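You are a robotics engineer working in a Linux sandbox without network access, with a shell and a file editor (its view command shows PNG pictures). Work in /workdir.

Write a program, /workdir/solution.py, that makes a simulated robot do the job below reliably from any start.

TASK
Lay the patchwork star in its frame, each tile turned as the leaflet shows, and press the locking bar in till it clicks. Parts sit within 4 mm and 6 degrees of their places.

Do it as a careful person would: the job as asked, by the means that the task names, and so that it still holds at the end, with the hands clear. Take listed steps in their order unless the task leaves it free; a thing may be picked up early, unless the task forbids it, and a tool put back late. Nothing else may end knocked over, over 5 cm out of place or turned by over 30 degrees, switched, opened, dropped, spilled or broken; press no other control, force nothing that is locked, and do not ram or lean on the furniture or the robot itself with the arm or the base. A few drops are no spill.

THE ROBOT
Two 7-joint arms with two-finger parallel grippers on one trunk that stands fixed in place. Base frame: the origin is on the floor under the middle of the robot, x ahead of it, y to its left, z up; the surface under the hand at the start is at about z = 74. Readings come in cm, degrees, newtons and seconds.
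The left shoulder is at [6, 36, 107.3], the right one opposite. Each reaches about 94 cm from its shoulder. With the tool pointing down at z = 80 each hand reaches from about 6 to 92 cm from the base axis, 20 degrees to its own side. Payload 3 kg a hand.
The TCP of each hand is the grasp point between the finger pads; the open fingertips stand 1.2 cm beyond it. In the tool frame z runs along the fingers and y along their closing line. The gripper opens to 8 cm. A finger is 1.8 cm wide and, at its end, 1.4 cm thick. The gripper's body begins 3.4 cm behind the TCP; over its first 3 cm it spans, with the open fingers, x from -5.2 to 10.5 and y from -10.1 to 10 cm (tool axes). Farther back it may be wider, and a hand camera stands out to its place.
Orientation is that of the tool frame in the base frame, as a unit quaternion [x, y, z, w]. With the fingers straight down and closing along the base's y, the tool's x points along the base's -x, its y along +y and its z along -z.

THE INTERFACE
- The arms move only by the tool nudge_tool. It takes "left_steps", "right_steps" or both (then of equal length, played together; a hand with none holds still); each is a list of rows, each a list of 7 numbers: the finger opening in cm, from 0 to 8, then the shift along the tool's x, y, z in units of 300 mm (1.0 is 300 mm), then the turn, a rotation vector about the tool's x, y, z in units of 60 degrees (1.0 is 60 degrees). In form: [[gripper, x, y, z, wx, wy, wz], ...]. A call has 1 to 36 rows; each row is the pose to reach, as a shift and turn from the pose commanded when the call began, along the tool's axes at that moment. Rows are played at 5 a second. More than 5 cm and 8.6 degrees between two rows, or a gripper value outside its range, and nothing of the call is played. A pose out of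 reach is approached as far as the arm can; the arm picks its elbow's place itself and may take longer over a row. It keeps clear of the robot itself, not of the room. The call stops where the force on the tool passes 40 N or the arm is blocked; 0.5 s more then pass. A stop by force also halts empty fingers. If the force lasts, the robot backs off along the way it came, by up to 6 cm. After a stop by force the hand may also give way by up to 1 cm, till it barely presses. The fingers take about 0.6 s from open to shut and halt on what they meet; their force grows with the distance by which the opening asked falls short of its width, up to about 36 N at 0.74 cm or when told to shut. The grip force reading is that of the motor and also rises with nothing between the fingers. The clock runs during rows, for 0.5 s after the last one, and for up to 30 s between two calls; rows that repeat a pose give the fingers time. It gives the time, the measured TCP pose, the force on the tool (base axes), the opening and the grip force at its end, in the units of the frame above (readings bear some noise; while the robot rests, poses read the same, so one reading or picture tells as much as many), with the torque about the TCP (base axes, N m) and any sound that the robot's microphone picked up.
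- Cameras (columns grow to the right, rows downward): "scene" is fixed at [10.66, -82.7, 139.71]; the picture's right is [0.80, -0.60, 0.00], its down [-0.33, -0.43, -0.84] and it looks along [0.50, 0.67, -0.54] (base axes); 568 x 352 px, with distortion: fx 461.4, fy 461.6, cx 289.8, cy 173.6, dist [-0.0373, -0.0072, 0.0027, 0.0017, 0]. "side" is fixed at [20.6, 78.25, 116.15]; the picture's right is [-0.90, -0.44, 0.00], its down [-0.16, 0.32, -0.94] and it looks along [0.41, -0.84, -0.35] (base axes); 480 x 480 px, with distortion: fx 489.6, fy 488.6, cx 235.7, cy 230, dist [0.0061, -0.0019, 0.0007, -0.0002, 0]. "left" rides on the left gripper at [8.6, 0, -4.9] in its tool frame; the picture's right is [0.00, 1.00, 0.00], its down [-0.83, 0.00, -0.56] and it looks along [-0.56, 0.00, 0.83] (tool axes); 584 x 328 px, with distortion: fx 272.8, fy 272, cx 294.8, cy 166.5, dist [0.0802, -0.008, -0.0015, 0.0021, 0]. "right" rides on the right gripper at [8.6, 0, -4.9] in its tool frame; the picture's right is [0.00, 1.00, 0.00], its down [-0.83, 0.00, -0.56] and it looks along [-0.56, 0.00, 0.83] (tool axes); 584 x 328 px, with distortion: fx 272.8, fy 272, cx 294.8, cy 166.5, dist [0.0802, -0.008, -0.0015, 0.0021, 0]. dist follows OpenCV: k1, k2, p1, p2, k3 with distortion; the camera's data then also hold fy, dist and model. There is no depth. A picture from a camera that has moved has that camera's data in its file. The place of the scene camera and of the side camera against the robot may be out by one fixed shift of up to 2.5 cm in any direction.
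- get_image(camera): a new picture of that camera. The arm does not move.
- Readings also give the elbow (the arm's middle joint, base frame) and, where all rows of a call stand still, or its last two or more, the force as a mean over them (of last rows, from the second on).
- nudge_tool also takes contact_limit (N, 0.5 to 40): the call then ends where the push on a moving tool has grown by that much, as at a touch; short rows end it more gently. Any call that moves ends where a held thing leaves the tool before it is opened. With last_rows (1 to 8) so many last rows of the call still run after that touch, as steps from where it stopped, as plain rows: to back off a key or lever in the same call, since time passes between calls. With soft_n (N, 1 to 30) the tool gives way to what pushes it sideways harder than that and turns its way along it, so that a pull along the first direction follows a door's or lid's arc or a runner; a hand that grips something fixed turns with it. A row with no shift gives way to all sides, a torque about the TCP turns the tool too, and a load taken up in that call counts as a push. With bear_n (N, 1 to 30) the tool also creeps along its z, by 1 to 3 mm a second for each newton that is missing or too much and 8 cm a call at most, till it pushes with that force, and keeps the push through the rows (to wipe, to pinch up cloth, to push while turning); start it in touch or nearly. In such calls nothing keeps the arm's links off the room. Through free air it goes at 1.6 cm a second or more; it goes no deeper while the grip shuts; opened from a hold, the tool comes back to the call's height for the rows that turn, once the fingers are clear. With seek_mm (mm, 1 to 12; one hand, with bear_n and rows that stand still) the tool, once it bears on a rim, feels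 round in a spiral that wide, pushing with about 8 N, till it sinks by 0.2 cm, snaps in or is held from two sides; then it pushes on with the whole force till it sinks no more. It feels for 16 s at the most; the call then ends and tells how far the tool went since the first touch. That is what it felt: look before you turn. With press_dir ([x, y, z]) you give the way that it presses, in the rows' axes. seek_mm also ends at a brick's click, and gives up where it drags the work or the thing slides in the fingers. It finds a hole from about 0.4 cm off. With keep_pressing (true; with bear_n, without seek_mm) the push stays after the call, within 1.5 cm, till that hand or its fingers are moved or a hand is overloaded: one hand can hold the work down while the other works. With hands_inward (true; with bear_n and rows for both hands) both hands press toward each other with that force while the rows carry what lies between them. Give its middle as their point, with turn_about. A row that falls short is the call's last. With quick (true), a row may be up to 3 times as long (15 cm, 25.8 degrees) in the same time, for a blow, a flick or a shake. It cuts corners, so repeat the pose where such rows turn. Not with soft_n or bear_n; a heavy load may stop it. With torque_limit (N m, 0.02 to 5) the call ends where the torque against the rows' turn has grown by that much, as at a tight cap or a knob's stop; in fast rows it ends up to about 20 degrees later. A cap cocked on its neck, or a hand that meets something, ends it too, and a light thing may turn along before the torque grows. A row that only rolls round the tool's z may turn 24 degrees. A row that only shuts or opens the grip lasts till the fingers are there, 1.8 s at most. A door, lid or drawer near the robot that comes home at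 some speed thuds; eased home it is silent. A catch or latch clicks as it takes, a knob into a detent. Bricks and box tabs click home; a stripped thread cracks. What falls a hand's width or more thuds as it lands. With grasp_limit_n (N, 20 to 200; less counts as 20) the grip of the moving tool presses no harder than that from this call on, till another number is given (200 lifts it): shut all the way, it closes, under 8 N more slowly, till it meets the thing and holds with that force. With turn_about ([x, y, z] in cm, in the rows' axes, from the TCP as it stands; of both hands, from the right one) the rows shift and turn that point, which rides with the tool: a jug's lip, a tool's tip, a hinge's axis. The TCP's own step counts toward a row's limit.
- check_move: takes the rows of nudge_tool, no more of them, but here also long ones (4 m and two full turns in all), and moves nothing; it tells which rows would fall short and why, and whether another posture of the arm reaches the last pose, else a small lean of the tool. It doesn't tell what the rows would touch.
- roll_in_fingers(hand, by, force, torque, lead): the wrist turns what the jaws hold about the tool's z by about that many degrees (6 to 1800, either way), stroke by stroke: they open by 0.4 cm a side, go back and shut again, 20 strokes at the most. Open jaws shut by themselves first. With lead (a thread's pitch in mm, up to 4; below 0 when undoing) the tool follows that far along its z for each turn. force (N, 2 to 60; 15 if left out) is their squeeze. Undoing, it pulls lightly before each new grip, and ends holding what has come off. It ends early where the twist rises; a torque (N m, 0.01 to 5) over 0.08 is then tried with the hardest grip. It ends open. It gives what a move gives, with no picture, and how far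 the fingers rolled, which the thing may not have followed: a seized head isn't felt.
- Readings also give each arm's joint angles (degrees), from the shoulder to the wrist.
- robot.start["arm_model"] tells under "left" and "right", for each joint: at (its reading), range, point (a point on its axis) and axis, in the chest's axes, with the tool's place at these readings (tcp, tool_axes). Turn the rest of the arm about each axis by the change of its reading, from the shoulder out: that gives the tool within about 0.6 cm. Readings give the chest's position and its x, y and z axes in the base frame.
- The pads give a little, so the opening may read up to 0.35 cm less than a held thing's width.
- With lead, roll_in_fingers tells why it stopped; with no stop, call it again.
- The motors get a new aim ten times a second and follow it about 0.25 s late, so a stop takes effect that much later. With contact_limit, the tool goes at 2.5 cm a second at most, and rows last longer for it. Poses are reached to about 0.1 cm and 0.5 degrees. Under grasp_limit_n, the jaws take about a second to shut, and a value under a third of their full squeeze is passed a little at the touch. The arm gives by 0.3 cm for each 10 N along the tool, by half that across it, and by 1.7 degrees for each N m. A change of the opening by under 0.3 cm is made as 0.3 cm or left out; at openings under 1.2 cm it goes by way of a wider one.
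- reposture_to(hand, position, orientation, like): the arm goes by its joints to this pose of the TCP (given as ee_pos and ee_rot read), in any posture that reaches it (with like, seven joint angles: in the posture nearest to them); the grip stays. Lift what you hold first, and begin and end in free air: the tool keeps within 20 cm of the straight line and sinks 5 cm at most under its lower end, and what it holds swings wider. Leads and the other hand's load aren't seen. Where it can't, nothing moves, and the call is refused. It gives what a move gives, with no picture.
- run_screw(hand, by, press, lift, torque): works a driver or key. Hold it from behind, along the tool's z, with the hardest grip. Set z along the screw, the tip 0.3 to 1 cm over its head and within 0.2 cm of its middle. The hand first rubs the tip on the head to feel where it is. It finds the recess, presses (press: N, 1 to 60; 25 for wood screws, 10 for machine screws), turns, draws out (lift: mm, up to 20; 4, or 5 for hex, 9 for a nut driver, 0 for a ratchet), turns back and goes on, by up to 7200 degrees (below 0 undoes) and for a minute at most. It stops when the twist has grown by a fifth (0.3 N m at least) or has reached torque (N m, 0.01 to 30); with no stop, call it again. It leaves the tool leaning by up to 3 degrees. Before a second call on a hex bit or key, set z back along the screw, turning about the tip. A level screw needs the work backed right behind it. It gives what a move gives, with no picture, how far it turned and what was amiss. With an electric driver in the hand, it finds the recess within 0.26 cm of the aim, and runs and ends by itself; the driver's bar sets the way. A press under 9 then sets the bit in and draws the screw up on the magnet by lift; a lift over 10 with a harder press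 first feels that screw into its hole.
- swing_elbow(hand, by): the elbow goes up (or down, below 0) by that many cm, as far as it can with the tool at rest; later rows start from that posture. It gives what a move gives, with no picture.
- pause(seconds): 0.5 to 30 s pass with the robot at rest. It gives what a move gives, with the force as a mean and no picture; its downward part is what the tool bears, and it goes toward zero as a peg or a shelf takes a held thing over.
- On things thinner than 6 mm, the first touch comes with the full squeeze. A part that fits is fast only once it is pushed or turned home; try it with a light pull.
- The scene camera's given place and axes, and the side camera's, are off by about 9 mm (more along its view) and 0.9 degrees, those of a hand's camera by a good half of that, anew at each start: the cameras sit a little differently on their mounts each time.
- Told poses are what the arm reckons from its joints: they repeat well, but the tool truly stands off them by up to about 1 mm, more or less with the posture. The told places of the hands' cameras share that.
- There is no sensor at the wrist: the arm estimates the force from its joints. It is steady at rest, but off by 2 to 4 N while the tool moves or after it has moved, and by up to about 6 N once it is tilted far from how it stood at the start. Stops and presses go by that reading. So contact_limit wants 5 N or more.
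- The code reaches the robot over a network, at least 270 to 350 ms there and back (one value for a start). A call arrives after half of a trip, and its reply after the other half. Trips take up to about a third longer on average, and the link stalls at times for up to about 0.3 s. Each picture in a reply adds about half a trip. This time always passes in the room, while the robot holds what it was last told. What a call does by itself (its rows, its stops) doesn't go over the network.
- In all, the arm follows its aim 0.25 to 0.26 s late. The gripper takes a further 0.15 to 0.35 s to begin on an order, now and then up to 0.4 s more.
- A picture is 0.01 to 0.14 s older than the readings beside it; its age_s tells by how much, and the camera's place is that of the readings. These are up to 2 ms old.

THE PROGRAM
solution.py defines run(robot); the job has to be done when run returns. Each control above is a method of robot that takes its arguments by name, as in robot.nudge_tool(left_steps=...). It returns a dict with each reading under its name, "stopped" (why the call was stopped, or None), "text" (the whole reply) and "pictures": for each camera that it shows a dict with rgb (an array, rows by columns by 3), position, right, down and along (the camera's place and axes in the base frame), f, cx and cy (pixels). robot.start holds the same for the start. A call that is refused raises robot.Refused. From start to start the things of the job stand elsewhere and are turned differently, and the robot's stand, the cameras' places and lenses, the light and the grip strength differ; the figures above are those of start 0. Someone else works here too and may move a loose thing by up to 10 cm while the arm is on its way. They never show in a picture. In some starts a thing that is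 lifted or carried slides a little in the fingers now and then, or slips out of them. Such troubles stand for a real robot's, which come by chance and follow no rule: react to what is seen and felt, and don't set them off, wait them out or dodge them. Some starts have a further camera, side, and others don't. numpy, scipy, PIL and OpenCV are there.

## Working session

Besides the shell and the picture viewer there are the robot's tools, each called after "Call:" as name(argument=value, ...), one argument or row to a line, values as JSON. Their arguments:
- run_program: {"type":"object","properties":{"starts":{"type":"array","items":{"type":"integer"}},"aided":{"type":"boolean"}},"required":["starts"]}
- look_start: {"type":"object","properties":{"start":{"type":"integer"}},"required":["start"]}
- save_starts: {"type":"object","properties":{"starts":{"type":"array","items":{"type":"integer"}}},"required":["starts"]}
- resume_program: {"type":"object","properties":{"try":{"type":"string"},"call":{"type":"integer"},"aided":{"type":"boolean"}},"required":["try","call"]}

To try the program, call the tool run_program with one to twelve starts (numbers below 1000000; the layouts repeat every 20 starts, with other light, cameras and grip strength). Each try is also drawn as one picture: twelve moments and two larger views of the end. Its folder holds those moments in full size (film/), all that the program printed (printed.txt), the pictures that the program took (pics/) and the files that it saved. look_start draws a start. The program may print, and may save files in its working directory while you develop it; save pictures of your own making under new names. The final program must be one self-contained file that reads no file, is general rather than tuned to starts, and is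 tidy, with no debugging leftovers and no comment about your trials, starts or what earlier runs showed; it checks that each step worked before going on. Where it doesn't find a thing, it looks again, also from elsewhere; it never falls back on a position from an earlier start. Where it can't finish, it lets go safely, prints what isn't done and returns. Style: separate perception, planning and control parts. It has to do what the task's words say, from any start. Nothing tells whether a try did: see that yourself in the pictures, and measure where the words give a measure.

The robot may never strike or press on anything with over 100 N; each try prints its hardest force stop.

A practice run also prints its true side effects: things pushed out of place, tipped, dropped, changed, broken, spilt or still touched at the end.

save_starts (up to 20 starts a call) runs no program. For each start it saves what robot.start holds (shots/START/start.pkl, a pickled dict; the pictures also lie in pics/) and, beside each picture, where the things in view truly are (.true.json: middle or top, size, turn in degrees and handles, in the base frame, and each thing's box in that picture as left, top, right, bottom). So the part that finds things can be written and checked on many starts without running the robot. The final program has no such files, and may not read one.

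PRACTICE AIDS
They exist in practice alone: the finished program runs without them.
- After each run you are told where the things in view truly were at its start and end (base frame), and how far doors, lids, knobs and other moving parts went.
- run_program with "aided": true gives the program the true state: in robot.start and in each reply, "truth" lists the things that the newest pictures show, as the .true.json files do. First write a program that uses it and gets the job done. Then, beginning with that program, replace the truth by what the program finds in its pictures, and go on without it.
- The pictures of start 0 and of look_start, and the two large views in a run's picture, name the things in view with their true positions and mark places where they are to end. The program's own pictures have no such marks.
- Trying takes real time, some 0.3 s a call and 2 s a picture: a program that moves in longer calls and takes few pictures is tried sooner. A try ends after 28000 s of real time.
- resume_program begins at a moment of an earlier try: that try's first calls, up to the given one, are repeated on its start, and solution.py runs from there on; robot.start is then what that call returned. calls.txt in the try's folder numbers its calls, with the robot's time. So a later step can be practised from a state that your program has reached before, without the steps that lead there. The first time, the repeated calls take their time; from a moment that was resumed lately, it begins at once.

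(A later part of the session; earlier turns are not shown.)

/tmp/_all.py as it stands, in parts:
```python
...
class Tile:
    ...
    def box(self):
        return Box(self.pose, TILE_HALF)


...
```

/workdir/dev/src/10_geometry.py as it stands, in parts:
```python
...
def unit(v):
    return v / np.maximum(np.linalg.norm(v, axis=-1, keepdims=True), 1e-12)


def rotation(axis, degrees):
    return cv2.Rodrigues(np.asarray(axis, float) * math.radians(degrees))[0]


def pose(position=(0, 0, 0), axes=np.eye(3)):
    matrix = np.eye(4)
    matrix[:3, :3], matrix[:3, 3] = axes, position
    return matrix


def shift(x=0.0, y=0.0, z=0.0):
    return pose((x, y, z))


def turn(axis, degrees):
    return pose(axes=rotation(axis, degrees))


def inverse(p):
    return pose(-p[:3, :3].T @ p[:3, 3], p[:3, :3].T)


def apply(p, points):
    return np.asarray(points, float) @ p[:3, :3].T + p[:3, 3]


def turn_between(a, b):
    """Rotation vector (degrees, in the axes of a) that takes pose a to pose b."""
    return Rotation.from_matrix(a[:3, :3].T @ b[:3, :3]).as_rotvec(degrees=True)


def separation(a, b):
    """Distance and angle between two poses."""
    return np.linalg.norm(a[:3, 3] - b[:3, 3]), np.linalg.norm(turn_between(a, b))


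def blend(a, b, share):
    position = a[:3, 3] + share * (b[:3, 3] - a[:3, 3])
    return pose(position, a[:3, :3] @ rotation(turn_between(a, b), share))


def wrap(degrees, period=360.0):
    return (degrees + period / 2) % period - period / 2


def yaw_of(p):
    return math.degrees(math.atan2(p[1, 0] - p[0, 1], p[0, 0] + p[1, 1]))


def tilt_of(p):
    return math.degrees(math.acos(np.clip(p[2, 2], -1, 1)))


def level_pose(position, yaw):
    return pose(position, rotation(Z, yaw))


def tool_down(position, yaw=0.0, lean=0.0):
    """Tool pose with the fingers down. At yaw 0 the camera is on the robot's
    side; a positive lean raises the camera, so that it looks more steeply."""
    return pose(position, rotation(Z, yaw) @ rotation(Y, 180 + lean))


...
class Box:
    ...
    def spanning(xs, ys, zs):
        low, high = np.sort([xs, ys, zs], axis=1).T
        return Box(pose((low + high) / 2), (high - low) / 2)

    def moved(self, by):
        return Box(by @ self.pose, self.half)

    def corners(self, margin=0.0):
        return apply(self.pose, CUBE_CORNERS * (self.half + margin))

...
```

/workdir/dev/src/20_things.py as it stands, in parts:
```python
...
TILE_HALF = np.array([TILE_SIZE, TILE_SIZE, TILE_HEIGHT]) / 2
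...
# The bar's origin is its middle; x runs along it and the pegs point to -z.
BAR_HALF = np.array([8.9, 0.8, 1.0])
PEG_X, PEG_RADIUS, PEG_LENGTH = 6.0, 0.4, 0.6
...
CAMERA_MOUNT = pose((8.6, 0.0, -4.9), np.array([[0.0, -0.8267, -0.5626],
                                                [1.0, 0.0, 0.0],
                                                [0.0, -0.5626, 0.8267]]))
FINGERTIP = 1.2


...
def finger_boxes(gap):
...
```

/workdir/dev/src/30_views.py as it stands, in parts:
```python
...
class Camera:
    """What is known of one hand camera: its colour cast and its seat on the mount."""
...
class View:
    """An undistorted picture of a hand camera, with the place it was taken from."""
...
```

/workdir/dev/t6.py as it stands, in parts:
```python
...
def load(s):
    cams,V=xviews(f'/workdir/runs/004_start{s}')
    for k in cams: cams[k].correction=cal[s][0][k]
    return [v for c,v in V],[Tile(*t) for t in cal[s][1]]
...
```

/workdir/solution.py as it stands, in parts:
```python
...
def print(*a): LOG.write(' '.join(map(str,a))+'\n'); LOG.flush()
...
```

```bash
cd /workdir
cat >> dev/src/10_geometry.py <<'EOF'
class Solids:
    """Several boxes, stacked for quick distance tests."""

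    def __init__(self, boxes):
        self.poses = np.array([box.pose for box in boxes])
        self.halves = np.array([box.half for box in boxes])

    def gap(self, other, at):
        """The least distance to other solids when these stand at a pose (by separating axes)."""
        poses = at @ self.poses
        ways = other.poses[None, :, :3, 3] - poses[:, None, :3, 3]
        local = np.abs(np.einsum("nmk,mkj->nmj", ways, other.poses[:, :3, :3]))
        rough = (local - other.halves).max(-1) - np.linalg.norm(self.halves, axis=1)[:, None]
        i, j = np.nonzero(rough < 3.0)
        if not len(i):
            return 3.0
        a, b = poses[i, :3, :3], other.poses[j, :3, :3]
        rows_a, rows_b = a.transpose(0, 2, 1), b.transpose(0, 2, 1)
        crossed = np.cross(rows_a[:, :, None], rows_b[:, None]).reshape(-1, 9, 3)
        axes = unit(np.concatenate([rows_a, rows_b, crossed + 1e-6 * Z], axis=1))
        gaps = (np.abs(axes @ ways[i, j, :, None]) - np.abs(axes @ a) @ self.halves[i, :, None]
                - np.abs(axes @ b) @ other.halves[j, :, None])
        return min(float(gaps.max(1).min()), 3.0)


EOF
python3 - <<'EOF'
import re
p='/workdir/dev/src/20_things.py'
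s=open(p).read()
s=s.replace("BAR_HALF = np.array([8.9, 0.8, 1.0])","BAR_HALF = np.array([8.88, 0.76, 0.9])")
s=s.replace("FINGERTIP = 1.2\n","FINGERTIP, FINGER_WIDTH, FINGER_THICKNESS, WIDE_OPEN = 1.2, 1.8, 1.4, 8.0\n")
s=s.rstrip()+'''


def hand_boxes(gap):
    return finger_boxes(gap) + [
        Box.spanning((-3.2, 3.2), (-10.3, 10.3), (-10.0, -3.2)),
        Box.spanning((-5.4, 10.7), (-2.8, 2.8), (-10.0, -3.2)),
        Box.spanning((-6.5, 6.5), (-6.5, 6.5), (-30.0, -10.0))]


'''
open(p,'w').write(s)
EOF
cat > dev/src/50_reach.py <<'EOF'
# =============================================================================
# Planning: reach, routes and views
# =============================================================================
ROW_LENGTH, ROW_TURN = 4.0, 8.0


class Reach:
    """A plain model of one arm: how far it stretches and how far its wrist rolls."""

    def __init__(self, start, side):
        model = start["arm_model"][side]
        chest = pose(start["chest position"], np.array(start["chest axes"]).T)
        joints = apply(chest, model["point"])
        tool = chest @ pose(model["tcp"], np.array(model["tool_axes"]).T)
        wrist = apply(inverse(tool), joints[5])
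        self.shoulder = joints[0]
        self.length = np.linalg.norm(joints[3] - joints[0]) + np.linalg.norm(joints[5] - joints[3])
        self.wrist_back, self.wrist_offset = -wrist[2], np.linalg.norm(wrist[:2])
        sense = -np.sign(chest[:3, :3] @ model["axis"][6] @ tool[:3, 2])
        self.rolls = np.sort(sense * np.array(model["range"][6]))

    def posture(self, p):
        """The stretch from shoulder to wrist, and the wrist's roll, for a tool pose."""
        way = apply(p, -self.wrist_back * Z) - self.shoulder
        outward = unit(way - (way @ p[:3, 2]) * p[:3, 2])
        roll = math.degrees(math.atan2(-outward @ p[:3, 1], -outward @ p[:3, 0]))
        middle = self.rolls.mean()
        return np.linalg.norm(way - self.wrist_offset * outward), middle + wrap(roll - middle)

    def allows(self, p, slack=1.0):
        stretch, roll = self.posture(p)
        return (stretch < self.length - 0.8 * slack
                and self.rolls[0] + 12 * slack < roll < self.rolls[1] - 12 * slack)

    def heading(self, point):
        return math.degrees(math.atan2(point[1] - self.shoulder[1], point[0] - self.shoulder[0]))

    def coordinates(self, p):
        """Position, tilt and yaw of a tool pose, with the yaw counted the way the wrist turns."""
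        swing = np.cross(-Z, p[:3, 2])
        tilt = unit(swing) * math.degrees(math.atan2(np.linalg.norm(swing), -p[2, 2]))
        yaw = yaw_of(rotation(tilt, -1.0) @ p[:3, :3] @ rotation(Y, 180))
        guess = self.heading(p[:3, 3]) + self.posture(p)[1]
        return np.concatenate([p[:3, 3], tilt, [guess + wrap(yaw - guess)]])

    def line(self, start, goal):
        """Poses from start to goal that keep the wrist within its range."""
        a, b = self.coordinates(start), self.coordinates(goal)
        count = max(np.linalg.norm((b - a)[:3]) / ROW_LENGTH, np.linalg.norm((b - a)[3:]) / ROW_TURN)
        return [pose(c[:3], rotation(c[3:6], 1.0) @ tool_down(c[:3], c[6])[:3, :3])
                for c in np.linspace(a, b, int(1.05 * count) + 2)[1:]]


def find_route(reach, hand, room, start, goal):
    """A clear way for the hand between two poses: direct, or raised and drawn back."""
    margin = min(0.7, hand.gap(room, start), hand.gap(room, goal)) - 0.1
    for up, back in ((0, 0), (1.5, 0), (4, 0), (1.5, 6), (4, 12), (10, 6), (10, 20)):
        aside = shift(x=-back, z=up)
        stops = [start, aside @ start, aside @ goal, goal] if up else [start, goal]
        path = [p for a, b in zip(stops, stops[1:]) for p in reach.line(a, b)]
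        halfway = [blend(a, b, 0.5) for a, b in zip([start] + path, path)]
        if (all(reach.allows(p, 0.0) for p in path)
                and all(hand.gap(room, p) >= margin for p in path + halfway)):
            return path
    return None


def viewing_pose(target, distance, yaw, lean):
    """The tool pose whose camera has the target in the part of its picture free of fingers."""
    tool = tool_down((0, 0, 0), yaw, lean)
    spot = apply(tool @ CAMERA_MOUNT, distance * unit(Z - 0.08 * Y))
    return shift(*(np.asarray(target) - spot)) @ tool


def viewing_poses(reach, room, target, distance, yaws, leans):
    """Those of the views of a target that are within reach and clear of the room."""
    hand = Solids(hand_boxes(WIDE_OPEN))
    poses = (viewing_pose(target, distance, yaw, lean) for yaw in yaws for lean in leans)
    return (p for p in poses if reach.allows(p) and hand.gap(room, p) > 1.5)


EOF
cat > dev/src/70_arm.py <<'EOF'
# =============================================================================
# Control: one arm
# =============================================================================
MAX_ROWS = 36


class Arm:
    """Moves one hand along poses in the base frame and reads its senses."""

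    def __init__(self, robot, side):
        self.robot, self.side = robot, side
        self.reach = Reach(robot.start, side)
        self.camera = Camera()
        self.readings = robot.start
        self.aim = self.measured
        self.opening = WIDE_OPEN

    @property
    def measured(self):
        axes = Rotation.from_quat(self.readings[f"{self.side}_ee_rot"]).as_matrix()
        return pose(self.readings[f"{self.side}_ee_pos"], axes)

    @property
    def gap(self):
        return self.readings[f"{self.side}_finger_gap"]

    @property
    def force(self):
        return np.array(self.readings[f"{self.side}_ft_force"])

    def look(self):
        picture = self.robot.get_image(camera=self.side)["pictures"][self.side]
        return View(picture, self.camera, self.gap)

    def steps(self, poses):
        rows = [[self.opening, *apply(inverse(self.aim), p[:3, 3]) / 30.0, *turn_between(self.aim, p) / 60.0]
                for p in poses]
        return {f"{self.side}_steps": np.array(rows).tolist()}

    def can_follow(self, path):
        """Ask the robot whether the arm gets along a path."""
        picks = np.unique(np.linspace(0, len(path) - 1, MAX_ROWS).round().astype(int))
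        try:
            reply = self.robot.check_move(**self.steps([path[i] for i in picks]))
        except self.robot.Refused:
            return False
        return not any("would fall short" in key for key in reply)

    def follow(self, waypoints, pace=ROW_LENGTH, opening=None, rest=1, **options):
        """Move through the waypoints, `pace` cm a row; tells whether the hand went all the way."""
        if opening is not None:
            self.opening = float(opening)
        poses, last = [], self.aim
        for waypoint in waypoints:
            distance, angle = separation(last, waypoint)
            count = max(math.ceil(distance / pace), math.ceil(angle / ROW_TURN), 1)
            poses += [blend(last, waypoint, k / count) for k in range(1, count + 1)]
            last = waypoint
        poses += [last] * rest
        while poses:
            turned = np.cumsum([separation(a, b)[1] for a, b in zip([self.aim] + poses, poses)])
            count = min(int((turned < 170).sum()), MAX_ROWS)
            part, poses = poses[:count], poses[count:]
            self.readings = self.robot.nudge_tool(**self.steps(part), **options)
            if self.readings["stopped"]:
                self.aim = pose(self.measured[:3, 3], min(part, key=self.remoteness)[:3, :3])
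                return False
            self.aim = part[-1]
        return True

    def remoteness(self, p):
        distance, angle = separation(p, self.measured)
        return distance + angle / 2

    def fly(self, waypoints, pace=ROW_LENGTH, opening=None):
        """Move through free air; there the readings tell where the hand's aim has drifted to."""
        whole = self.follow(waypoints, pace, opening)
        distance, angle = separation(self.aim, self.measured)
        self.aim = pose((self.measured if distance > 0.12 else self.aim)[:3, 3],
                        (self.measured if angle > 0.5 else self.aim)[:3, :3])
        return whole and distance < 1.0 and angle < 4.0

    def set_jaws(self, opening):
        self.follow([self.aim], opening=opening, rest=0)


EOF
cat > dev/build.sh <<'EOF'
#!/bin/bash
# build.sh [extra files...]  -> solution.py
cd /workdir
cat dev/src/*.py "$@" | python3 -c "import sys; print(sys.stdin.read().rstrip())" > solution.py
python3 -m py_compile solution.py && wc -l solution.py
EOF
chmod +x dev/build.sh
cat > dev/debug.py <<'EOF'
# ---- dev only: logging
import pickle as _pk, time as _tm
_LOG=open('log.txt','w'); _PICS=open('pics.pk','wb'); _N=[0,0]
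np.set_printoptions(precision=2,suppress=True,linewidth=220)
def log(*a): _LOG.write(' '.join(map(str,a))+'\n'); _LOG.flush()
def ps(p): return 'None' if p is None else '(%.2f %.2f %.2f y%.1f t%.1f)'%(*p[:3,3],yaw_of(p),tilt_of(p))
def ts(p): return '(%.2f %.2f %.2f y%.0f t%.0f)'%(*p[:3,3],yaw_of(p@turn(Y,180)),180-tilt_of(p))
class _Spy:
    def __init__(s,r): s.r=r; s.start=r.start; s.Refused=r.Refused
    def __getattr__(s,k):
        f=getattr(s.r,k)
        def g(**kw):
            _N[1]+=1; o=f(**kw)
            if k=='check_move' and any('short' in x for x in o): log('  #%d check'%_N[1],o['text'][:400].replace('\n',' | '))
            return o
        return g
_look=Arm.look
def _look2(self):
    picture=self.robot.get_image(camera=self.side)['pictures'][self.side]
    _pk.dump((self.side,picture,self.gap,self.camera.correction),_PICS); _PICS.flush()
    log('  #%d pic %d'%(_N[1],_N[0]),self.side); _N[0]+=1
    return View(picture,self.camera,self.gap)
Arm.look=_look2
_follow=Arm.follow
def _follow2(self,waypoints,*a,**k):
    goal=waypoints[-1]; r=_follow(self,waypoints,*a,**k); R=self.readings; m=self.measured
    log('  #%d %.0fs'%(_N[1],R['clock']),self.side[0],ts(goal),'e',m[:3,3]-goal[:3,3],'%.1f'%separation(m,goal)[1],'F',self.force,'gap %.2f/%.1f'%(self.gap,self.opening),'q7 %.0f/%.0f'%(R[self.side+'_joint angles'][6],self.reach.posture(m)[1]),(R['stopped'] or '')[:110],R.get('heard',''))
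    return r
Arm.follow=_follow2
EOF
cat > dev/x6.py <<'EOF'
def run(robot):
    robot=_Spy(robot)
    arms={s:Arm(robot,s) for s in('left','right')}
    sg={'left':1,'right':-1}
    def go(a,p): return a.fly(a.reach.line(a.aim,p))
    go(arms['right'],tool_down((45,-45,104)))
    for s,a in arms.items():
        k=sg[s]
        for x,y,l in((52,14,5),(70,16,15),(70,42,15),(52,40,15)):
            go(a,tool_down((x,k*y,104),0,l)); a.look()
        for roll,lean,d in((0,-20,22),(90,12,19),(0,12,19),(-90,15,19),(-170,20,21)):
            t=np.array([60,k*22,76.8]); p=viewing_pose(t,d,a.reach.heading(t)+k*roll,lean)
            path=a.reach.line(a.aim,p); log(a.reach.allows(p),a.can_follow(path)); a.fly(path); a.look()
        go(a,tool_down((45,k*45,104)))
EOF
dev/build.sh dev/debug.py dev/x6.py
cat > /tmp/t.py <<'EOF'
import sys; sys.path.insert(0,'/workdir/dev')
from lib import *
st=pickle.load(open('/workdir/shots/0/start.pkl','rb'))
for s,k in(('left',1),('right',-1)):
    r=Reach(st,s); print(r.shoulder,r.length,r.wrist_back,r.wrist_offset,r.rolls)
    p=pose(st[s+'_ee_pos'],Rotation.from_quat(st[s+'_ee_rot']).as_matrix()); print(r.posture(p),r.coordinates(p))
    for roll,lean,d in((0,-20,22),(90,12,19),(0,12,19),(-90,15,19),(-170,20,21)):
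        t=np.array([60,k*22,76.8]); q=viewing_pose(t,d,r.heading(t)+k*roll,lean); L=r.line(p,q)
        print(q[:3,3],r.posture(q),r.coordinates(q),len(L),separation(L[-1],q),max(separation(a,b)[1] for a,b in zip(L,L[1:])), min(b.moved(q).corners()[:,2].min() for b in hand_boxes(8)),max(b.moved(q).corners()[:,0].max() for b in hand_boxes(8))); p=q
H=Solids(hand_boxes(8)); R=Solids([Box(level_pose((60+i,3*i,75.9),10*i),TILE_HALF) for i in range(16)])
t=time.time()
for i in range(100): g=H.gap(R,tool_down((60,0,79)))
print(g,(time.time()-t)*10,'ms')
EOF
python3 /tmp/t.py
```

```text
987 solution.py
[  5.99  35.99 107.29] 71.92552413601649 20.704738000189522 8.807916805740613 [-209.  119.]
(np.float64(40.639349411365814), np.float64(9.680538353084131)) [ 50.24  28.44 105.28   0.    -0.     0.    -0.  ]
[53.21 23.76 89.38] (np.float64(33.45719878243683), np.float64(0.0)) [ 53.21  23.76  89.38  -5.01 -19.36   0.   -14.52] 5 (np.float64(0.0), np.float64(4.981235792904451e-15)) 4.942652855051234 87.9413465663378 57.76692168012843
[60.41 23.58 88.32] (np.float64(47.32656868575184), np.float64(84.33316637740205)) [ 60.41  23.58  88.32 -11.62   3.01   0.    75.48] 13 (np.float64(0.0), np.float64(3.2755480447855345e-15)) 7.304805447930826 86.96201397767032 71.68536810668822
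[61.58 21.59 88.32] (np.float64(53.204112571079165), np.float64(0.0)) [ 61.58  21.59  88.32   3.01  11.62  -0.   -14.52] 13 (np.float64(0.0), np.float64(8.902366437611585e-15)) 6.949391840914383 86.96201397767031 75.39923086008507
[59.44 19.84 88.22] (np.float64(47.52180397433263), np.float64(-82.75948739442617)) [  59.44   19.84   88.22   14.52   -3.76    0.   -104.52] 13 (np.float64(0.0), np.float64(5.512599037706663e-15)) 6.959935390153236 86.8298394466345 69.97938031433672
[57.13 22.23 89.96] (np.float64(37.725016451256224), np.float64(-167.30165583882493)) [  57.13   22.23   89.96   -1.58  -19.94    0.   -184.52] 11 (np.float64(0.0), np.float64(2.683191052260465e-14)) 7.334534948330227 88.52024783425013 66.2812992920239
[  5.97 -36.01 107.29] 71.94499476426373 20.701955000078186 8.793612577803865 [-119.  209.]
(np.float64(46.22166272284957), np.float64(-20.354223031784613)) [ 54.93 -17.96 102.53   0.    -0.     0.    -0.11]
[ 53.21 -23.76  89.38] (np.float64(33.491018702225865), np.float64(0.0)) [ 53.21 -23.76  89.38   5.02 -19.36   0.    14.54] 4 (np.float64(0.0), np.float64(7.713935351748833e-15)) 6.197676277595668 87.9413465663378 57.768045711438916
[ 60.41 -23.58  88.32] (np.float64(47.360143399496586), np.float64(-84.33513929018022)) [ 60.41 -23.58  88.32  11.62   3.01  -0.   -75.46] 13 (np.float64(0.0), np.float64(6.364440733820932e-15)) 7.304805447930821 86.96201397767031 71.6866747671849
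[ 61.58 -21.59  88.32] (np.float64(53.236694952838825), np.float64(0.0)) [ 61.58 -21.59  88.32  -3.01  11.62   0.    14.54] 13 (np.float64(0.0), np.float64(7.087225562453236e-15)) 6.949391840914391 86.96201397767031 75.40011287052018
[ 59.44 -19.84  88.22] (np.float64(47.555282684972596), np.float64(82.7619977778285)) [ 59.44 -19.84  88.22 -14.52  -3.77   0.   104.54] 13 (np.float64(0.0), np.float64(2.5224418250477605e-15)) 6.9599353901532375 86.8298394466345 69.97855399636917
[ 57.13 -22.23  89.96] (np.float64(37.75892127052874), np.float64(167.3025205131333)) [ 57.13 -22.23  89.96   1.58 -19.94   0.   184.54] 11 (np.float64(0.0), np.float64(2.5291947270396355e-14)) 7.334534948330206 88.52024783425013 66.28204770738876
0.9999999999999886 0.3630971908569336 ms
```

Call:
run_program(
  starts=[0,1,2,3,4,5,6,7,8,9],
)

```text
start 0: the program ran to its end; ended at 86 s after 51 calls; force stops 0; side effects: none; picture: runs/006_start0/film.png
truly, at the start (base frame, cm): plain tile middle [49.3, 6.5, 74.9], turned 13.0 degrees; star point tile middle [68.9, 9.8, 75.9], turned 87.0 degrees; star point tile middle [78.3, -43.2, 75.9], turned -36.0 degrees; plain tile middle [53.6, 23.0, 75.9], turned 122.0 degrees; star point tile middle [84.4, 26.8, 75.4], turned 94.0 degrees; pinwheel tile middle [51.7, -7.7, 75.7], turned -95.0 degrees; pinwheel tile middle [69.6, 33.9, 75.9], turned 125.0 degrees; star point tile middle [75.9, -25.9, 75.9], turned -4.0 degrees; star point tile middle [80.9, 17.7, 75.9], turned -157.0 degrees; pinwheel tile middle [68.4, 26.7, 75.9], turned 84.0 degrees; pinwheel tile middle [66.1, -41.3, 75.9], turned -159.0 degrees; star point tile middle [67.2, -25.9, 75.9], turned 175.0 degrees; plain tile middle [78.1, -32.4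, 75.9], turned 75.0 degrees; star point tile middle [73.0, 19.6, 75.9], turned 69.0 degrees; star point tile middle [67.4, -33.9, 75.9], turned 3.0 degrees; plain tile middle [59.3, -34.8, 75.9], turned -168.0 degrees
truly, at the end (base frame, cm): plain tile middle [49.3, 6.5, 74.9], turned 13.0 degrees; star point tile middle [68.9, 9.8, 75.9], turned 87.0 degrees; star point tile middle [78.3, -43.2, 75.9], turned -36.0 degrees; plain tile middle [53.6, 23.0, 75.9], turned 122.0 degrees; star point tile middle [84.4, 26.8, 75.4], turned 94.0 degrees; pinwheel tile middle [51.7, -7.7, 75.7], turned -95.0 degrees; pinwheel tile middle [69.6, 33.9, 75.9], turned 125.0 degrees; star point tile middle [75.9, -25.9, 75.9], turned -4.0 degrees; star point tile middle [80.9, 17.7, 75.9], turned -157.0 degrees; pinwheel tile middle [68.4, 26.7, 75.9], turned 84.0 degrees; pinwheel tile middle [66.1, -41.3, 75.9], turned -159.0 degrees; star point tile middle [67.2, -25.9, 75.9], turned 175.0 degrees; plain tile middle [78.1, -32.4, 75.9], turned 75.0 degrees; star point tile middle [73.0, 19.6, 75.9], turned 69.0 degrees; star point tile middle [67.4, -33.9, 75.9], turned 3.0 degrees; plain tile middle [59.3, -34.8, 75.9], turned -168.0 degrees

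start 1: the program ran to its end; ended at 82 s after 51 calls; force stops 0; side effects: none; picture: runs/006_start1/film.png
truly, at the start (base frame, cm): plain tile middle [46.7, 26.2, 75.8], turned 54.0 degrees; star point tile middle [62.5, 13.3, 75.9], turned 1.0 degrees; star point tile middle [70.7, -36.7, 75.9], turned -94.0 degrees; plain tile middle [55.8, 13.3, 75.9], turned 8.0 degrees; star point tile middle [62.0, 21.1, 75.9], turned 3.0 degrees; pinwheel tile middle [46.0, -17.7, 75.6], turned 16.0 degrees; pinwheel tile middle [79.2, 25.0, 75.5], turned -132.0 degrees; star point tile middle [70.9, -20.9, 75.9], turned -4.0 degrees; star point tile middle [60.7, 36.9, 75.9], turned -117.0 degrees; pinwheel tile middle [69.4, 37.9, 75.9], turned -104.0 degrees; pinwheel tile middle [62.1, -37.0, 75.9], turned -176.0 degrees; star point tile middle [64.3, -20.0, 75.9], turned 119.0 degrees; plain tile middle [72.7, -28.4, 75.9], turned -164.0 degrees; star point tile middle [68.3, 29.4, 75.9], turned 34.0 degrees; star point tile middle [63.8, -29.7, 75.9], turned 141.0 degrees; plain tile middle [54.6, -34.3, 75.9], turned -17.0 degrees
truly, at the end (base frame, cm): plain tile middle [46.7, 26.2, 75.8], turned 54.0 degrees; star point tile middle [62.5, 13.3, 75.9], turned 1.0 degrees; star point tile middle [70.7, -36.7, 75.9], turned -94.0 degrees; plain tile middle [55.8, 13.3, 75.9], turned 8.0 degrees; star point tile middle [62.0, 21.1, 75.9], turned 3.0 degrees; pinwheel tile middle [46.0, -17.7, 75.6], turned 16.0 degrees; pinwheel tile middle [79.2, 25.0, 75.5], turned -132.0 degrees; star point tile middle [70.9, -20.9, 75.9], turned -4.0 degrees; star point tile middle [60.7, 36.9, 75.9], turned -117.0 degrees; pinwheel tile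 middle [69.4, 37.9, 75.9], turned -104.0 degrees; pinwheel tile middle [62.1, -37.0, 75.9], turned -176.0 degrees; star point tile middle [64.3, -20.0, 75.9], turned 119.0 degrees; plain tile middle [72.7, -28.4, 75.9], turned -164.0 degrees; star point tile middle [68.3, 29.4, 75.9], turned 34.0 degrees; star point tile middle [63.8, -29.7, 75.9], turned 141.0 degrees; plain tile middle [54.6, -34.3, 75.9], turned -17.0 degrees

start 2: the program ran to its end; ended at 80 s after 51 calls; force stops 0; side effects: none; picture: runs/006_start2/film.png
truly, at the start (base frame, cm): plain tile middle [54.0, -10.0, 74.9], turned 61.0 degrees; star point tile middle [72.5, 13.3, 75.9], turned 1.0 degrees; star point tile middle [83.5, -30.9, 75.9], turned 176.0 degrees; plain tile middle [58.1, 28.7, 75.9], turned 118.0 degrees; star point tile middle [74.8, 38.5, 75.9], turned -141.0 degrees; pinwheel tile middle [58.9, -32.9, 75.9], turned -9.0 degrees; pinwheel tile middle [69.0, 31.2, 75.9], turned 168.0 degrees; star point tile middle [80.9, -20.9, 75.9], turned -4.0 degrees; star point tile middle [78.0, 21.7, 75.9], turned 23.0 degrees; pinwheel tile middle [69.5, 20.7, 75.9], turned 5.0 degrees; pinwheel tile middle [72.1, -37.0, 75.9], turned -176.0 degrees; star point tile middle [73.9, -21.2, 75.9], turned -67.0 degrees; plain tile middle [88.4, -39.5, 75.6], turned -172.0 degrees; star point tile middle [80.2, 11.7, 75.9], turned 38.0 degrees; star point tile middle [77.6, -29.5, 75.9], turned 92.0 degrees; plain tile middle [54.0, -24.3, 74.9], turned -104.0 degrees
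truly, at the end (base frame, cm): plain tile middle [54.0, -10.0, 74.9], turned 61.0 degrees; star point tile middle [72.5, 13.3, 75.9], turned 1.0 degrees; star point tile middle [83.5, -30.9, 75.9], turned 176.0 degrees; plain tile middle [58.1, 28.7, 75.9], turned 118.0 degrees; star point tile middle [74.8, 38.5, 75.9], turned -141.0 degrees; pinwheel tile middle [58.9, -32.9, 75.9], turned -9.0 degrees; pinwheel tile middle [69.0, 31.2, 75.9], turned 168.0 degrees; star point tile middle [80.9, -20.9, 75.9], turned -4.0 degrees; star point tile middle [78.0, 21.7, 75.9], turned 23.0 degrees; pinwheel tile middle [69.5, 20.7, 75.9], turned 5.0 degrees; pinwheel tile middle [72.1, -37.0, 75.9], turned -176.0 degrees; star point tile middle [73.9, -21.2, 75.9], turned -67.0 degrees; plain tile middle [88.4, -39.5, 75.6], turned -172.0 degrees; star point tile middle [80.2, 11.7, 75.9], turned 38.0 degrees; star point tile middle [77.6, -29.5, 75.9], turned 92.0 degrees; plain tile middle [54.0, -24.3, 74.9], turned -104.0 degrees

start 3: the program ran to its end; ended at 85 s after 51 calls; force stops 0; side effects: none; picture: runs/006_start3/film.png
truly, at the start (base frame, cm): plain tile middle [51.8, 25.5, 75.7], turned 83.0 degrees; star point tile middle [75.8, 25.0, 75.9], turned 51.0 degrees; star point tile middle [74.8, -25.3, 75.9], turned 63.0 degrees; plain tile middle [51.4, 16.5, 75.6], turned -20.0 degrees; star point tile middle [83.8, 27.2, 75.6], turned 139.0 degrees; pinwheel tile middle [52.4, -21.7, 75.9], turned -65.0 degrees; pinwheel tile middle [63.4, 37.6, 75.9], turned -111.0 degrees; star point tile middle [78.5, -18.0, 75.9], turned -100.0 degrees; star point tile middle [78.2, 42.9, 75.9], turned 81.0 degrees; pinwheel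 tile middle [70.4, 16.9, 75.9], turned 33.0 degrees; pinwheel tile middle [67.1, -32.0, 75.9], turned -176.0 degrees; star point tile middle [66.0, -14.3, 75.9], turned 83.0 degrees; plain tile middle [81.7, -32.5, 75.9], turned -178.0 degrees; star point tile middle [70.9, 40.2, 75.9], turned -142.0 degrees; star point tile middle [65.1, -23.0, 75.9], turned -116.0 degrees; plain tile middle [56.5, -12.8, 75.9], turned 93.0 degrees
truly, at the end (base frame, cm): plain tile middle [51.8, 25.5, 75.7], turned 83.0 degrees; star point tile middle [75.8, 25.0, 75.9], turned 51.0 degrees; star point tile middle [74.8, -25.3, 75.9], turned 63.0 degrees; plain tile middle [51.4, 16.5, 75.6], turned -20.0 degrees; star point tile middle [83.8, 27.2, 75.6], turned 139.0 degrees; pinwheel tile middle [52.4, -21.7, 75.9], turned -65.0 degrees; pinwheel tile middle [63.4, 37.6, 75.9], turned -111.0 degrees; star point tile middle [78.5, -18.0, 75.9], turned -100.0 degrees; star point tile middle [78.2, 42.9, 75.9], turned 81.0 degrees; pinwheel tile middle [70.4, 16.9, 75.9], turned 33.0 degrees; pinwheel tile middle [67.1, -32.0, 75.9], turned -176.0 degrees; star point tile middle [66.0, -14.3, 75.9], turned 83.0 degrees; plain tile middle [81.7, -32.5, 75.9], turned -178.0 degrees; star point tile middle [70.9, 40.2, 75.9], turned -142.0 degrees; star point tile middle [65.1, -23.0, 75.9], turned -116.0 degrees; plain tile middle [56.5, -12.8, 75.9], turned 93.0 degrees

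start 4: the program ran to its end; ended at 83 s after 51 calls; force stops 0; side effects: none; picture: runs/006_start4/film.png
truly, at the start (base frame, cm): plain tile middle [45.3, 0.7, 75.5], turned -118.0 degrees; star point tile middle [59.1, 23.3, 75.9], turned -51.0 degrees; star point tile middle [70.7, -26.7, 75.9], turned -94.0 degrees; plain tile middle [51.8, 42.1, 75.9], turned 126.0 degrees; star point tile middle [66.3, 47.5, 75.9], turned 25.0 degrees; pinwheel tile middle [44.6, -10.6, 74.9], turned 3.0 degrees; pinwheel tile middle [65.6, 32.4, 75.9], turned -155.0 degrees; star point tile middle [70.9, -10.9, 75.9], turned -4.0 degrees; star point tile middle [74.8, 46.7, 75.9], turned 119.0 degrees; pinwheel tile middle [71.9, 24.4, 75.9], turned -155.0 degrees; pinwheel tile middle [64.7, -23.4, 75.9], turned 1.0 degrees; star point tile middle [63.4, -14.6, 75.9], turned -12.0 degrees; plain tile middle [73.4, -18.5, 75.9], turned 5.0 degrees; star point tile middle [77.7, 32.2, 75.8], turned 48.0 degrees; star point tile middle [77.8, -28.7, 75.8], turned -141.0 degrees; plain tile middle [55.2, -26.1, 75.9], turned -29.0 degrees
truly, at the end (base frame, cm): plain tile middle [45.3, 0.7, 75.5], turned -118.0 degrees; star point tile middle [59.1, 23.3, 75.9], turned -51.0 degrees; star point tile middle [70.7, -26.7, 75.9], turned -94.0 degrees; plain tile middle [51.8, 42.1, 75.9], turned 126.0 degrees; star point tile middle [66.3, 47.5, 75.9], turned 25.0 degrees; pinwheel tile middle [44.6, -10.6, 74.9], turned 3.0 degrees; pinwheel tile middle [65.6, 32.4, 75.9], turned -155.0 degrees; star point tile middle [70.9, -10.9, 75.9], turned -4.0 degrees; star point tile middle [74.8, 46.7, 75.9], turned 119.0 degrees; pinwheel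 tile middle [71.9, 24.4, 75.9], turned -155.0 degrees; pinwheel tile middle [64.7, -23.4, 75.9], turned 1.0 degrees; star point tile middle [63.4, -14.6, 75.9], turned -12.0 degrees; plain tile middle [73.4, -18.5, 75.9], turned 5.0 degrees; star point tile middle [77.7, 32.2, 75.8], turned 48.0 degrees; star point tile middle [77.8, -28.7, 75.8], turned -141.0 degrees; plain tile middle [55.2, -26.1, 75.9], turned -29.0 degrees

start 5: the program ran to its end; ended at 81 s after 51 calls; force stops 0; side effects: none; picture: runs/006_start5/film.png
truly, at the start (base frame, cm): plain tile middle [45.5, 26.0, 75.5], turned 50.0 degrees; star point tile middle [61.4, 24.4, 75.9], turned -180.0 degrees; star point tile middle [74.1, -28.2, 75.9], turned 63.0 degrees; plain tile middle [54.4, 26.1, 75.9], turned 117.0 degrees; star point tile middle [69.3, 37.8, 75.9], turned -87.0 degrees; pinwheel tile middle [46.5, 3.2, 75.7], turned 27.0 degrees; pinwheel tile middle [59.6, 38.8, 75.9], turned 179.0 degrees; star point tile middle [70.9, -10.9, 75.9], turned -4.0 degrees; star point tile middle [76.6, 31.4, 75.9], turned 51.0 degrees; pinwheel tile middle [63.3, 31.2, 75.9], turned -177.0 degrees; pinwheel tile middle [59.9, -29.6, 75.9], turned 94.0 degrees; star point tile middle [62.2, -10.9, 75.9], turned 175.0 degrees; plain tile middle [70.9, -18.8, 75.9], turned -178.0 degrees; star point tile middle [66.3, 45.7, 75.9], turned -66.0 degrees; star point tile middle [64.5, -17.5, 75.9], turned 108.0 degrees; plain tile middle [51.5, -19.5, 75.9], turned -103.0 degrees
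truly, at the end (base frame, cm): plain tile middle [45.5, 26.0, 75.5], turned 50.0 degrees; star point tile middle [61.4, 24.4, 75.9], turned -180.0 degrees; star point tile middle [74.1, -28.2, 75.9], turned 63.0 degrees; plain tile middle [54.4, 26.1, 75.9], turned 117.0 degrees; star point tile middle [69.3, 37.8, 75.9], turned -87.0 degrees; pinwheel tile middle [46.5, 3.2, 75.7], turned 27.0 degrees; pinwheel tile middle [59.6, 38.8, 75.9], turned 179.0 degrees; star point tile middle [70.9, -10.9, 75.9], turned -4.0 degrees; star point tile middle [76.6, 31.4, 75.9], turned 51.0 degrees; pinwheel tile middle [63.3, 31.2, 75.9], turned -177.0 degrees; pinwheel tile middle [59.9, -29.6, 75.9], turned 94.0 degrees; star point tile middle [62.2, -10.9, 75.9], turned 175.0 degrees; plain tile middle [70.9, -18.8, 75.9], turned -178.0 degrees; star point tile middle [66.3, 45.7, 75.9], turned -66.0 degrees; star point tile middle [64.5, -17.5, 75.9], turned 108.0 degrees; plain tile middle [51.5, -19.5, 75.9], turned -103.0 degrees

start 6: the program ran to its end; ended at 84 s after 51 calls; force stops 0; side effects: none; picture: runs/006_start6/film.png
truly, at the start (base frame, cm): plain tile middle [49.0, 0.2, 74.9], turned 158.0 degrees; star point tile middle [67.5, 8.3, 75.9], turned 1.0 degrees; star point tile middle [82.6, -42.5, 75.8], turned 118.0 degrees; plain tile middle [60.9, 6.1, 75.9], turned 44.0 degrees; star point tile middle [73.5, 30.7, 75.9], turned 66.0 degrees; pinwheel tile middle [50.4, -35.4, 75.5], turned 66.0 degrees; pinwheel tile middle [69.4, 22.8, 75.9], turned -60.0 degrees; star point tile middle [75.9, -25.9, 75.9], turned -4.0 degrees; star point tile middle [69.5, 15.1, 75.9], turned 16.0 degrees; pinwheel tile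 middle [77.1, 13.0, 75.9], turned 10.0 degrees; pinwheel tile middle [67.1, -42.0, 75.9], turned -176.0 degrees; star point tile middle [67.2, -25.9, 75.9], turned 175.0 degrees; plain tile middle [77.8, -33.1, 75.9], turned 66.0 degrees; star point tile middle [76.7, 20.2, 75.9], turned -9.0 degrees; star point tile middle [65.7, -35.6, 75.9], turned -86.0 degrees; plain tile middle [55.3, -46.5, 75.9], turned -71.0 degrees
truly, at the end (base frame, cm): plain tile middle [49.0, 0.2, 74.9], turned 158.0 degrees; star point tile middle [67.5, 8.3, 75.9], turned 1.0 degrees; star point tile middle [82.6, -42.5, 75.8], turned 118.0 degrees; plain tile middle [60.9, 6.1, 75.9], turned 44.0 degrees; star point tile middle [73.5, 30.7, 75.9], turned 66.0 degrees; pinwheel tile middle [50.4, -35.4, 75.5], turned 66.0 degrees; pinwheel tile middle [69.4, 22.8, 75.9], turned -60.0 degrees; star point tile middle [75.9, -25.9, 75.9], turned -4.0 degrees; star point tile middle [69.5, 15.1, 75.9], turned 16.0 degrees; pinwheel tile middle [77.1, 13.0, 75.9], turned 10.0 degrees; pinwheel tile middle [67.1, -42.0, 75.9], turned -176.0 degrees; star point tile middle [67.2, -25.9, 75.9], turned 175.0 degrees; plain tile middle [77.8, -33.1, 75.9], turned 66.0 degrees; star point tile middle [76.7, 20.2, 75.9], turned -9.0 degrees; star point tile middle [65.7, -35.6, 75.9], turned -86.0 degrees; plain tile middle [55.3, -46.5, 75.9], turned -71.0 degrees

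start 7: the program ran to its end; ended at 85 s after 51 calls; force stops 0; side effects: none; picture: runs/006_start7/film.png
truly, at the start (base frame, cm): plain tile middle [54.1, 6.4, 74.9], turned -43.0 degrees; star point tile middle [80.7, 11.0, 75.9], turned 60.0 degrees; star point tile middle [80.7, -36.7, 75.9], turned -94.0 degrees; plain tile middle [60.3, 21.8, 75.9], turned 54.0 degrees; star point tile middle [88.4, 22.8, 75.6], turned 41.0 degrees; pinwheel tile middle [63.2, -31.9, 75.9], turned -43.0 degrees; pinwheel tile middle [88.6, 33.3, 75.6], turned -17.0 degrees; star point tile middle [79.8, -21.4, 75.9], turned -3.0 degrees; star point tile middle [70.1, 10.4, 75.9], turned -8.0 degrees; pinwheel tile middle [68.1, 36.4, 75.9], turned -120.0 degrees; pinwheel tile middle [87.6, -36.2, 75.8], turned 72.0 degrees; star point tile middle [70.2, -22.5, 75.9], turned -145.0 degrees; plain tile middle [80.9, -28.8, 75.9], turned -178.0 degrees; star point tile middle [76.2, 25.3, 75.9], turned -8.0 degrees; star point tile middle [72.2, -38.0, 75.9], turned -140.0 degrees; plain tile middle [55.8, -19.3, 75.6], turned -148.0 degrees
truly, at the end (base frame, cm): plain tile middle [54.1, 6.4, 74.9], turned -43.0 degrees; star point tile middle [80.7, 11.0, 75.9], turned 60.0 degrees; star point tile middle [80.7, -36.7, 75.9], turned -94.0 degrees; plain tile middle [60.3, 21.8, 75.9], turned 54.0 degrees; star point tile middle [88.4, 22.8, 75.6], turned 41.0 degrees; pinwheel tile middle [63.2, -31.9, 75.9], turned -43.0 degrees; pinwheel tile middle [88.6, 33.3, 75.6], turned -17.0 degrees; star point tile middle [79.8, -21.4, 75.9], turned -3.0 degrees; star point tile middle [70.1, 10.4, 75.9], turned -8.0 degrees; pinwheel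 tile middle [68.1, 36.4, 75.9], turned -120.0 degrees; pinwheel tile middle [87.6, -36.2, 75.8], turned 72.0 degrees; star point tile middle [70.2, -22.5, 75.9], turned -145.0 degrees; plain tile middle [80.9, -28.8, 75.9], turned -178.0 degrees; star point tile middle [76.2, 25.3, 75.9], turned -8.0 degrees; star point tile middle [72.2, -38.0, 75.9], turned -140.0 degrees; plain tile middle [55.8, -19.3, 75.6], turned -148.0 degrees

start 8: the program ran to its end; ended at 84 s after 51 calls; force stops 0; side effects: none; picture: runs/006_start8/film.png
truly, at the start (base frame, cm): plain tile middle [46.6, 14.8, 75.7], turned 134.0 degrees; star point tile middle [67.3, 22.3, 75.9], turned 111.0 degrees; star point tile middle [77.7, -43.1, 75.8], turned -117.0 degrees; plain tile middle [43.9, -6.6, 74.9], turned 26.0 degrees; star point tile middle [57.9, 22.2, 75.9], turned 143.0 degrees; pinwheel tile middle [47.7, -36.2, 75.9], turned -48.0 degrees; pinwheel tile middle [74.4, 38.0, 75.9], turned 82.0 degrees; star point tile middle [71.3, -22.1, 75.9], turned 99.0 degrees; star point tile middle [74.7, 24.6, 75.9], turned 143.0 degrees; pinwheel tile middle [61.1, 30.9, 75.9], turned -64.0 degrees; pinwheel tile middle [61.6, -37.8, 75.9], turned 5.0 degrees; star point tile middle [58.6, -20.3, 75.9], turned -115.0 degrees; plain tile middle [77.7, -32.8, 75.8], turned -110.0 degrees; star point tile middle [66.1, 37.8, 75.9], turned -172.0 degrees; star point tile middle [66.4, -28.9, 75.9], turned -99.0 degrees; plain tile middle [44.9, -17.6, 75.4], turned 34.0 degrees
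truly, at the end (base frame, cm): plain tile middle [46.6, 14.8, 75.7], turned 134.0 degrees; star point tile middle [67.3, 22.3, 75.9], turned 111.0 degrees; star point tile middle [77.7, -43.1, 75.8], turned -117.0 degrees; plain tile middle [43.9, -6.6, 74.9], turned 26.0 degrees; star point tile middle [57.9, 22.2, 75.9], turned 143.0 degrees; pinwheel tile middle [47.7, -36.2, 75.9], turned -48.0 degrees; pinwheel tile middle [74.4, 38.0, 75.9], turned 82.0 degrees; star point tile middle [71.3, -22.1, 75.9], turned 99.0 degrees; star point tile middle [74.7, 24.6, 75.9], turned 143.0 degrees; pinwheel tile middle [61.1, 30.9, 75.9], turned -64.0 degrees; pinwheel tile middle [61.6, -37.8, 75.9], turned 5.0 degrees; star point tile middle [58.6, -20.3, 75.9], turned -115.0 degrees; plain tile middle [77.7, -32.8, 75.8], turned -110.0 degrees; star point tile middle [66.1, 37.8, 75.9], turned -172.0 degrees; star point tile middle [66.4, -28.9, 75.9], turned -99.0 degrees; plain tile middle [44.9, -17.6, 75.4], turned 34.0 degrees

start 9: the program ran to its end; ended at 83 s after 51 calls; force stops 0; side effects: none; picture: runs/006_start9/film.png
truly, at the start (base frame, cm): plain tile middle [50.6, -14.9, 75.5], turned 171.0 degrees; star point tile middle [66.7, 13.8, 75.9], turned -28.0 degrees; star point tile middle [65.7, -34.7, 75.9], turned 18.0 degrees; plain tile middle [58.4, 19.0, 75.9], turned 148.0 degrees; star point tile middle [69.1, 32.7, 75.9], turned -112.0 degrees; pinwheel tile middle [58.4, -40.9, 75.9], turned -57.0 degrees; pinwheel tile middle [78.7, 33.8, 75.9], turned 180.0 degrees; star point tile middle [75.9, -25.9, 75.9], turned -4.0 degrees; star point tile middle [84.8, 22.7, 75.4], turned -7.0 degrees;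 pinwheel tile middle [76.2, 15.3, 75.9], turned 126.0 degrees; pinwheel tile middle [65.9, -43.1, 75.9], turned -78.0 degrees; star point tile middle [67.2, -25.9, 75.9], turned 175.0 degrees; plain tile middle [82.8, -34.5, 75.8], turned -119.0 degrees; star point tile middle [65.5, 6.5, 75.9], turned -9.0 degrees; star point tile middle [75.2, -32.5, 75.9], turned 82.0 degrees; plain tile middle [56.1, -26.2, 75.9], turned 83.0 degrees
truly, at the end (base frame, cm): plain tile middle [50.6, -14.9, 75.5], turned 171.0 degrees; star point tile middle [66.7, 13.8, 75.9], turned -28.0 degrees; star point tile middle [65.7, -34.7, 75.9], turned 18.0 degrees; plain tile middle [58.4, 19.0, 75.9], turned 148.0 degrees; star point tile middle [69.1, 32.7, 75.9], turned -112.0 degrees; pinwheel tile middle [58.4, -40.9, 75.9], turned -57.0 degrees; pinwheel tile middle [78.7, 33.8, 75.9], turned 180.0 degrees; star point tile middle [75.9, -25.9, 75.9], turned -4.0 degrees; star point tile middle [84.8, 22.7, 75.4], turned -7.0 degrees; pinwheel tile middle [76.2, 15.3, 75.9], turned 126.0 degrees; pinwheel tile middle [65.9, -43.1, 75.9], turned -78.0 degrees; star point tile middle [67.2, -25.9, 75.9], turned 175.0 degrees; plain tile middle [82.8, -34.5, 75.8], turned -119.0 degrees; star point tile middle [65.5, 6.5, 75.9], turned -9.0 degrees; star point tile middle [75.2, -32.5, 75.9], turned 82.0 degrees; plain tile middle [56.1, -26.2, 75.9], turned 83.0 degrees
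```

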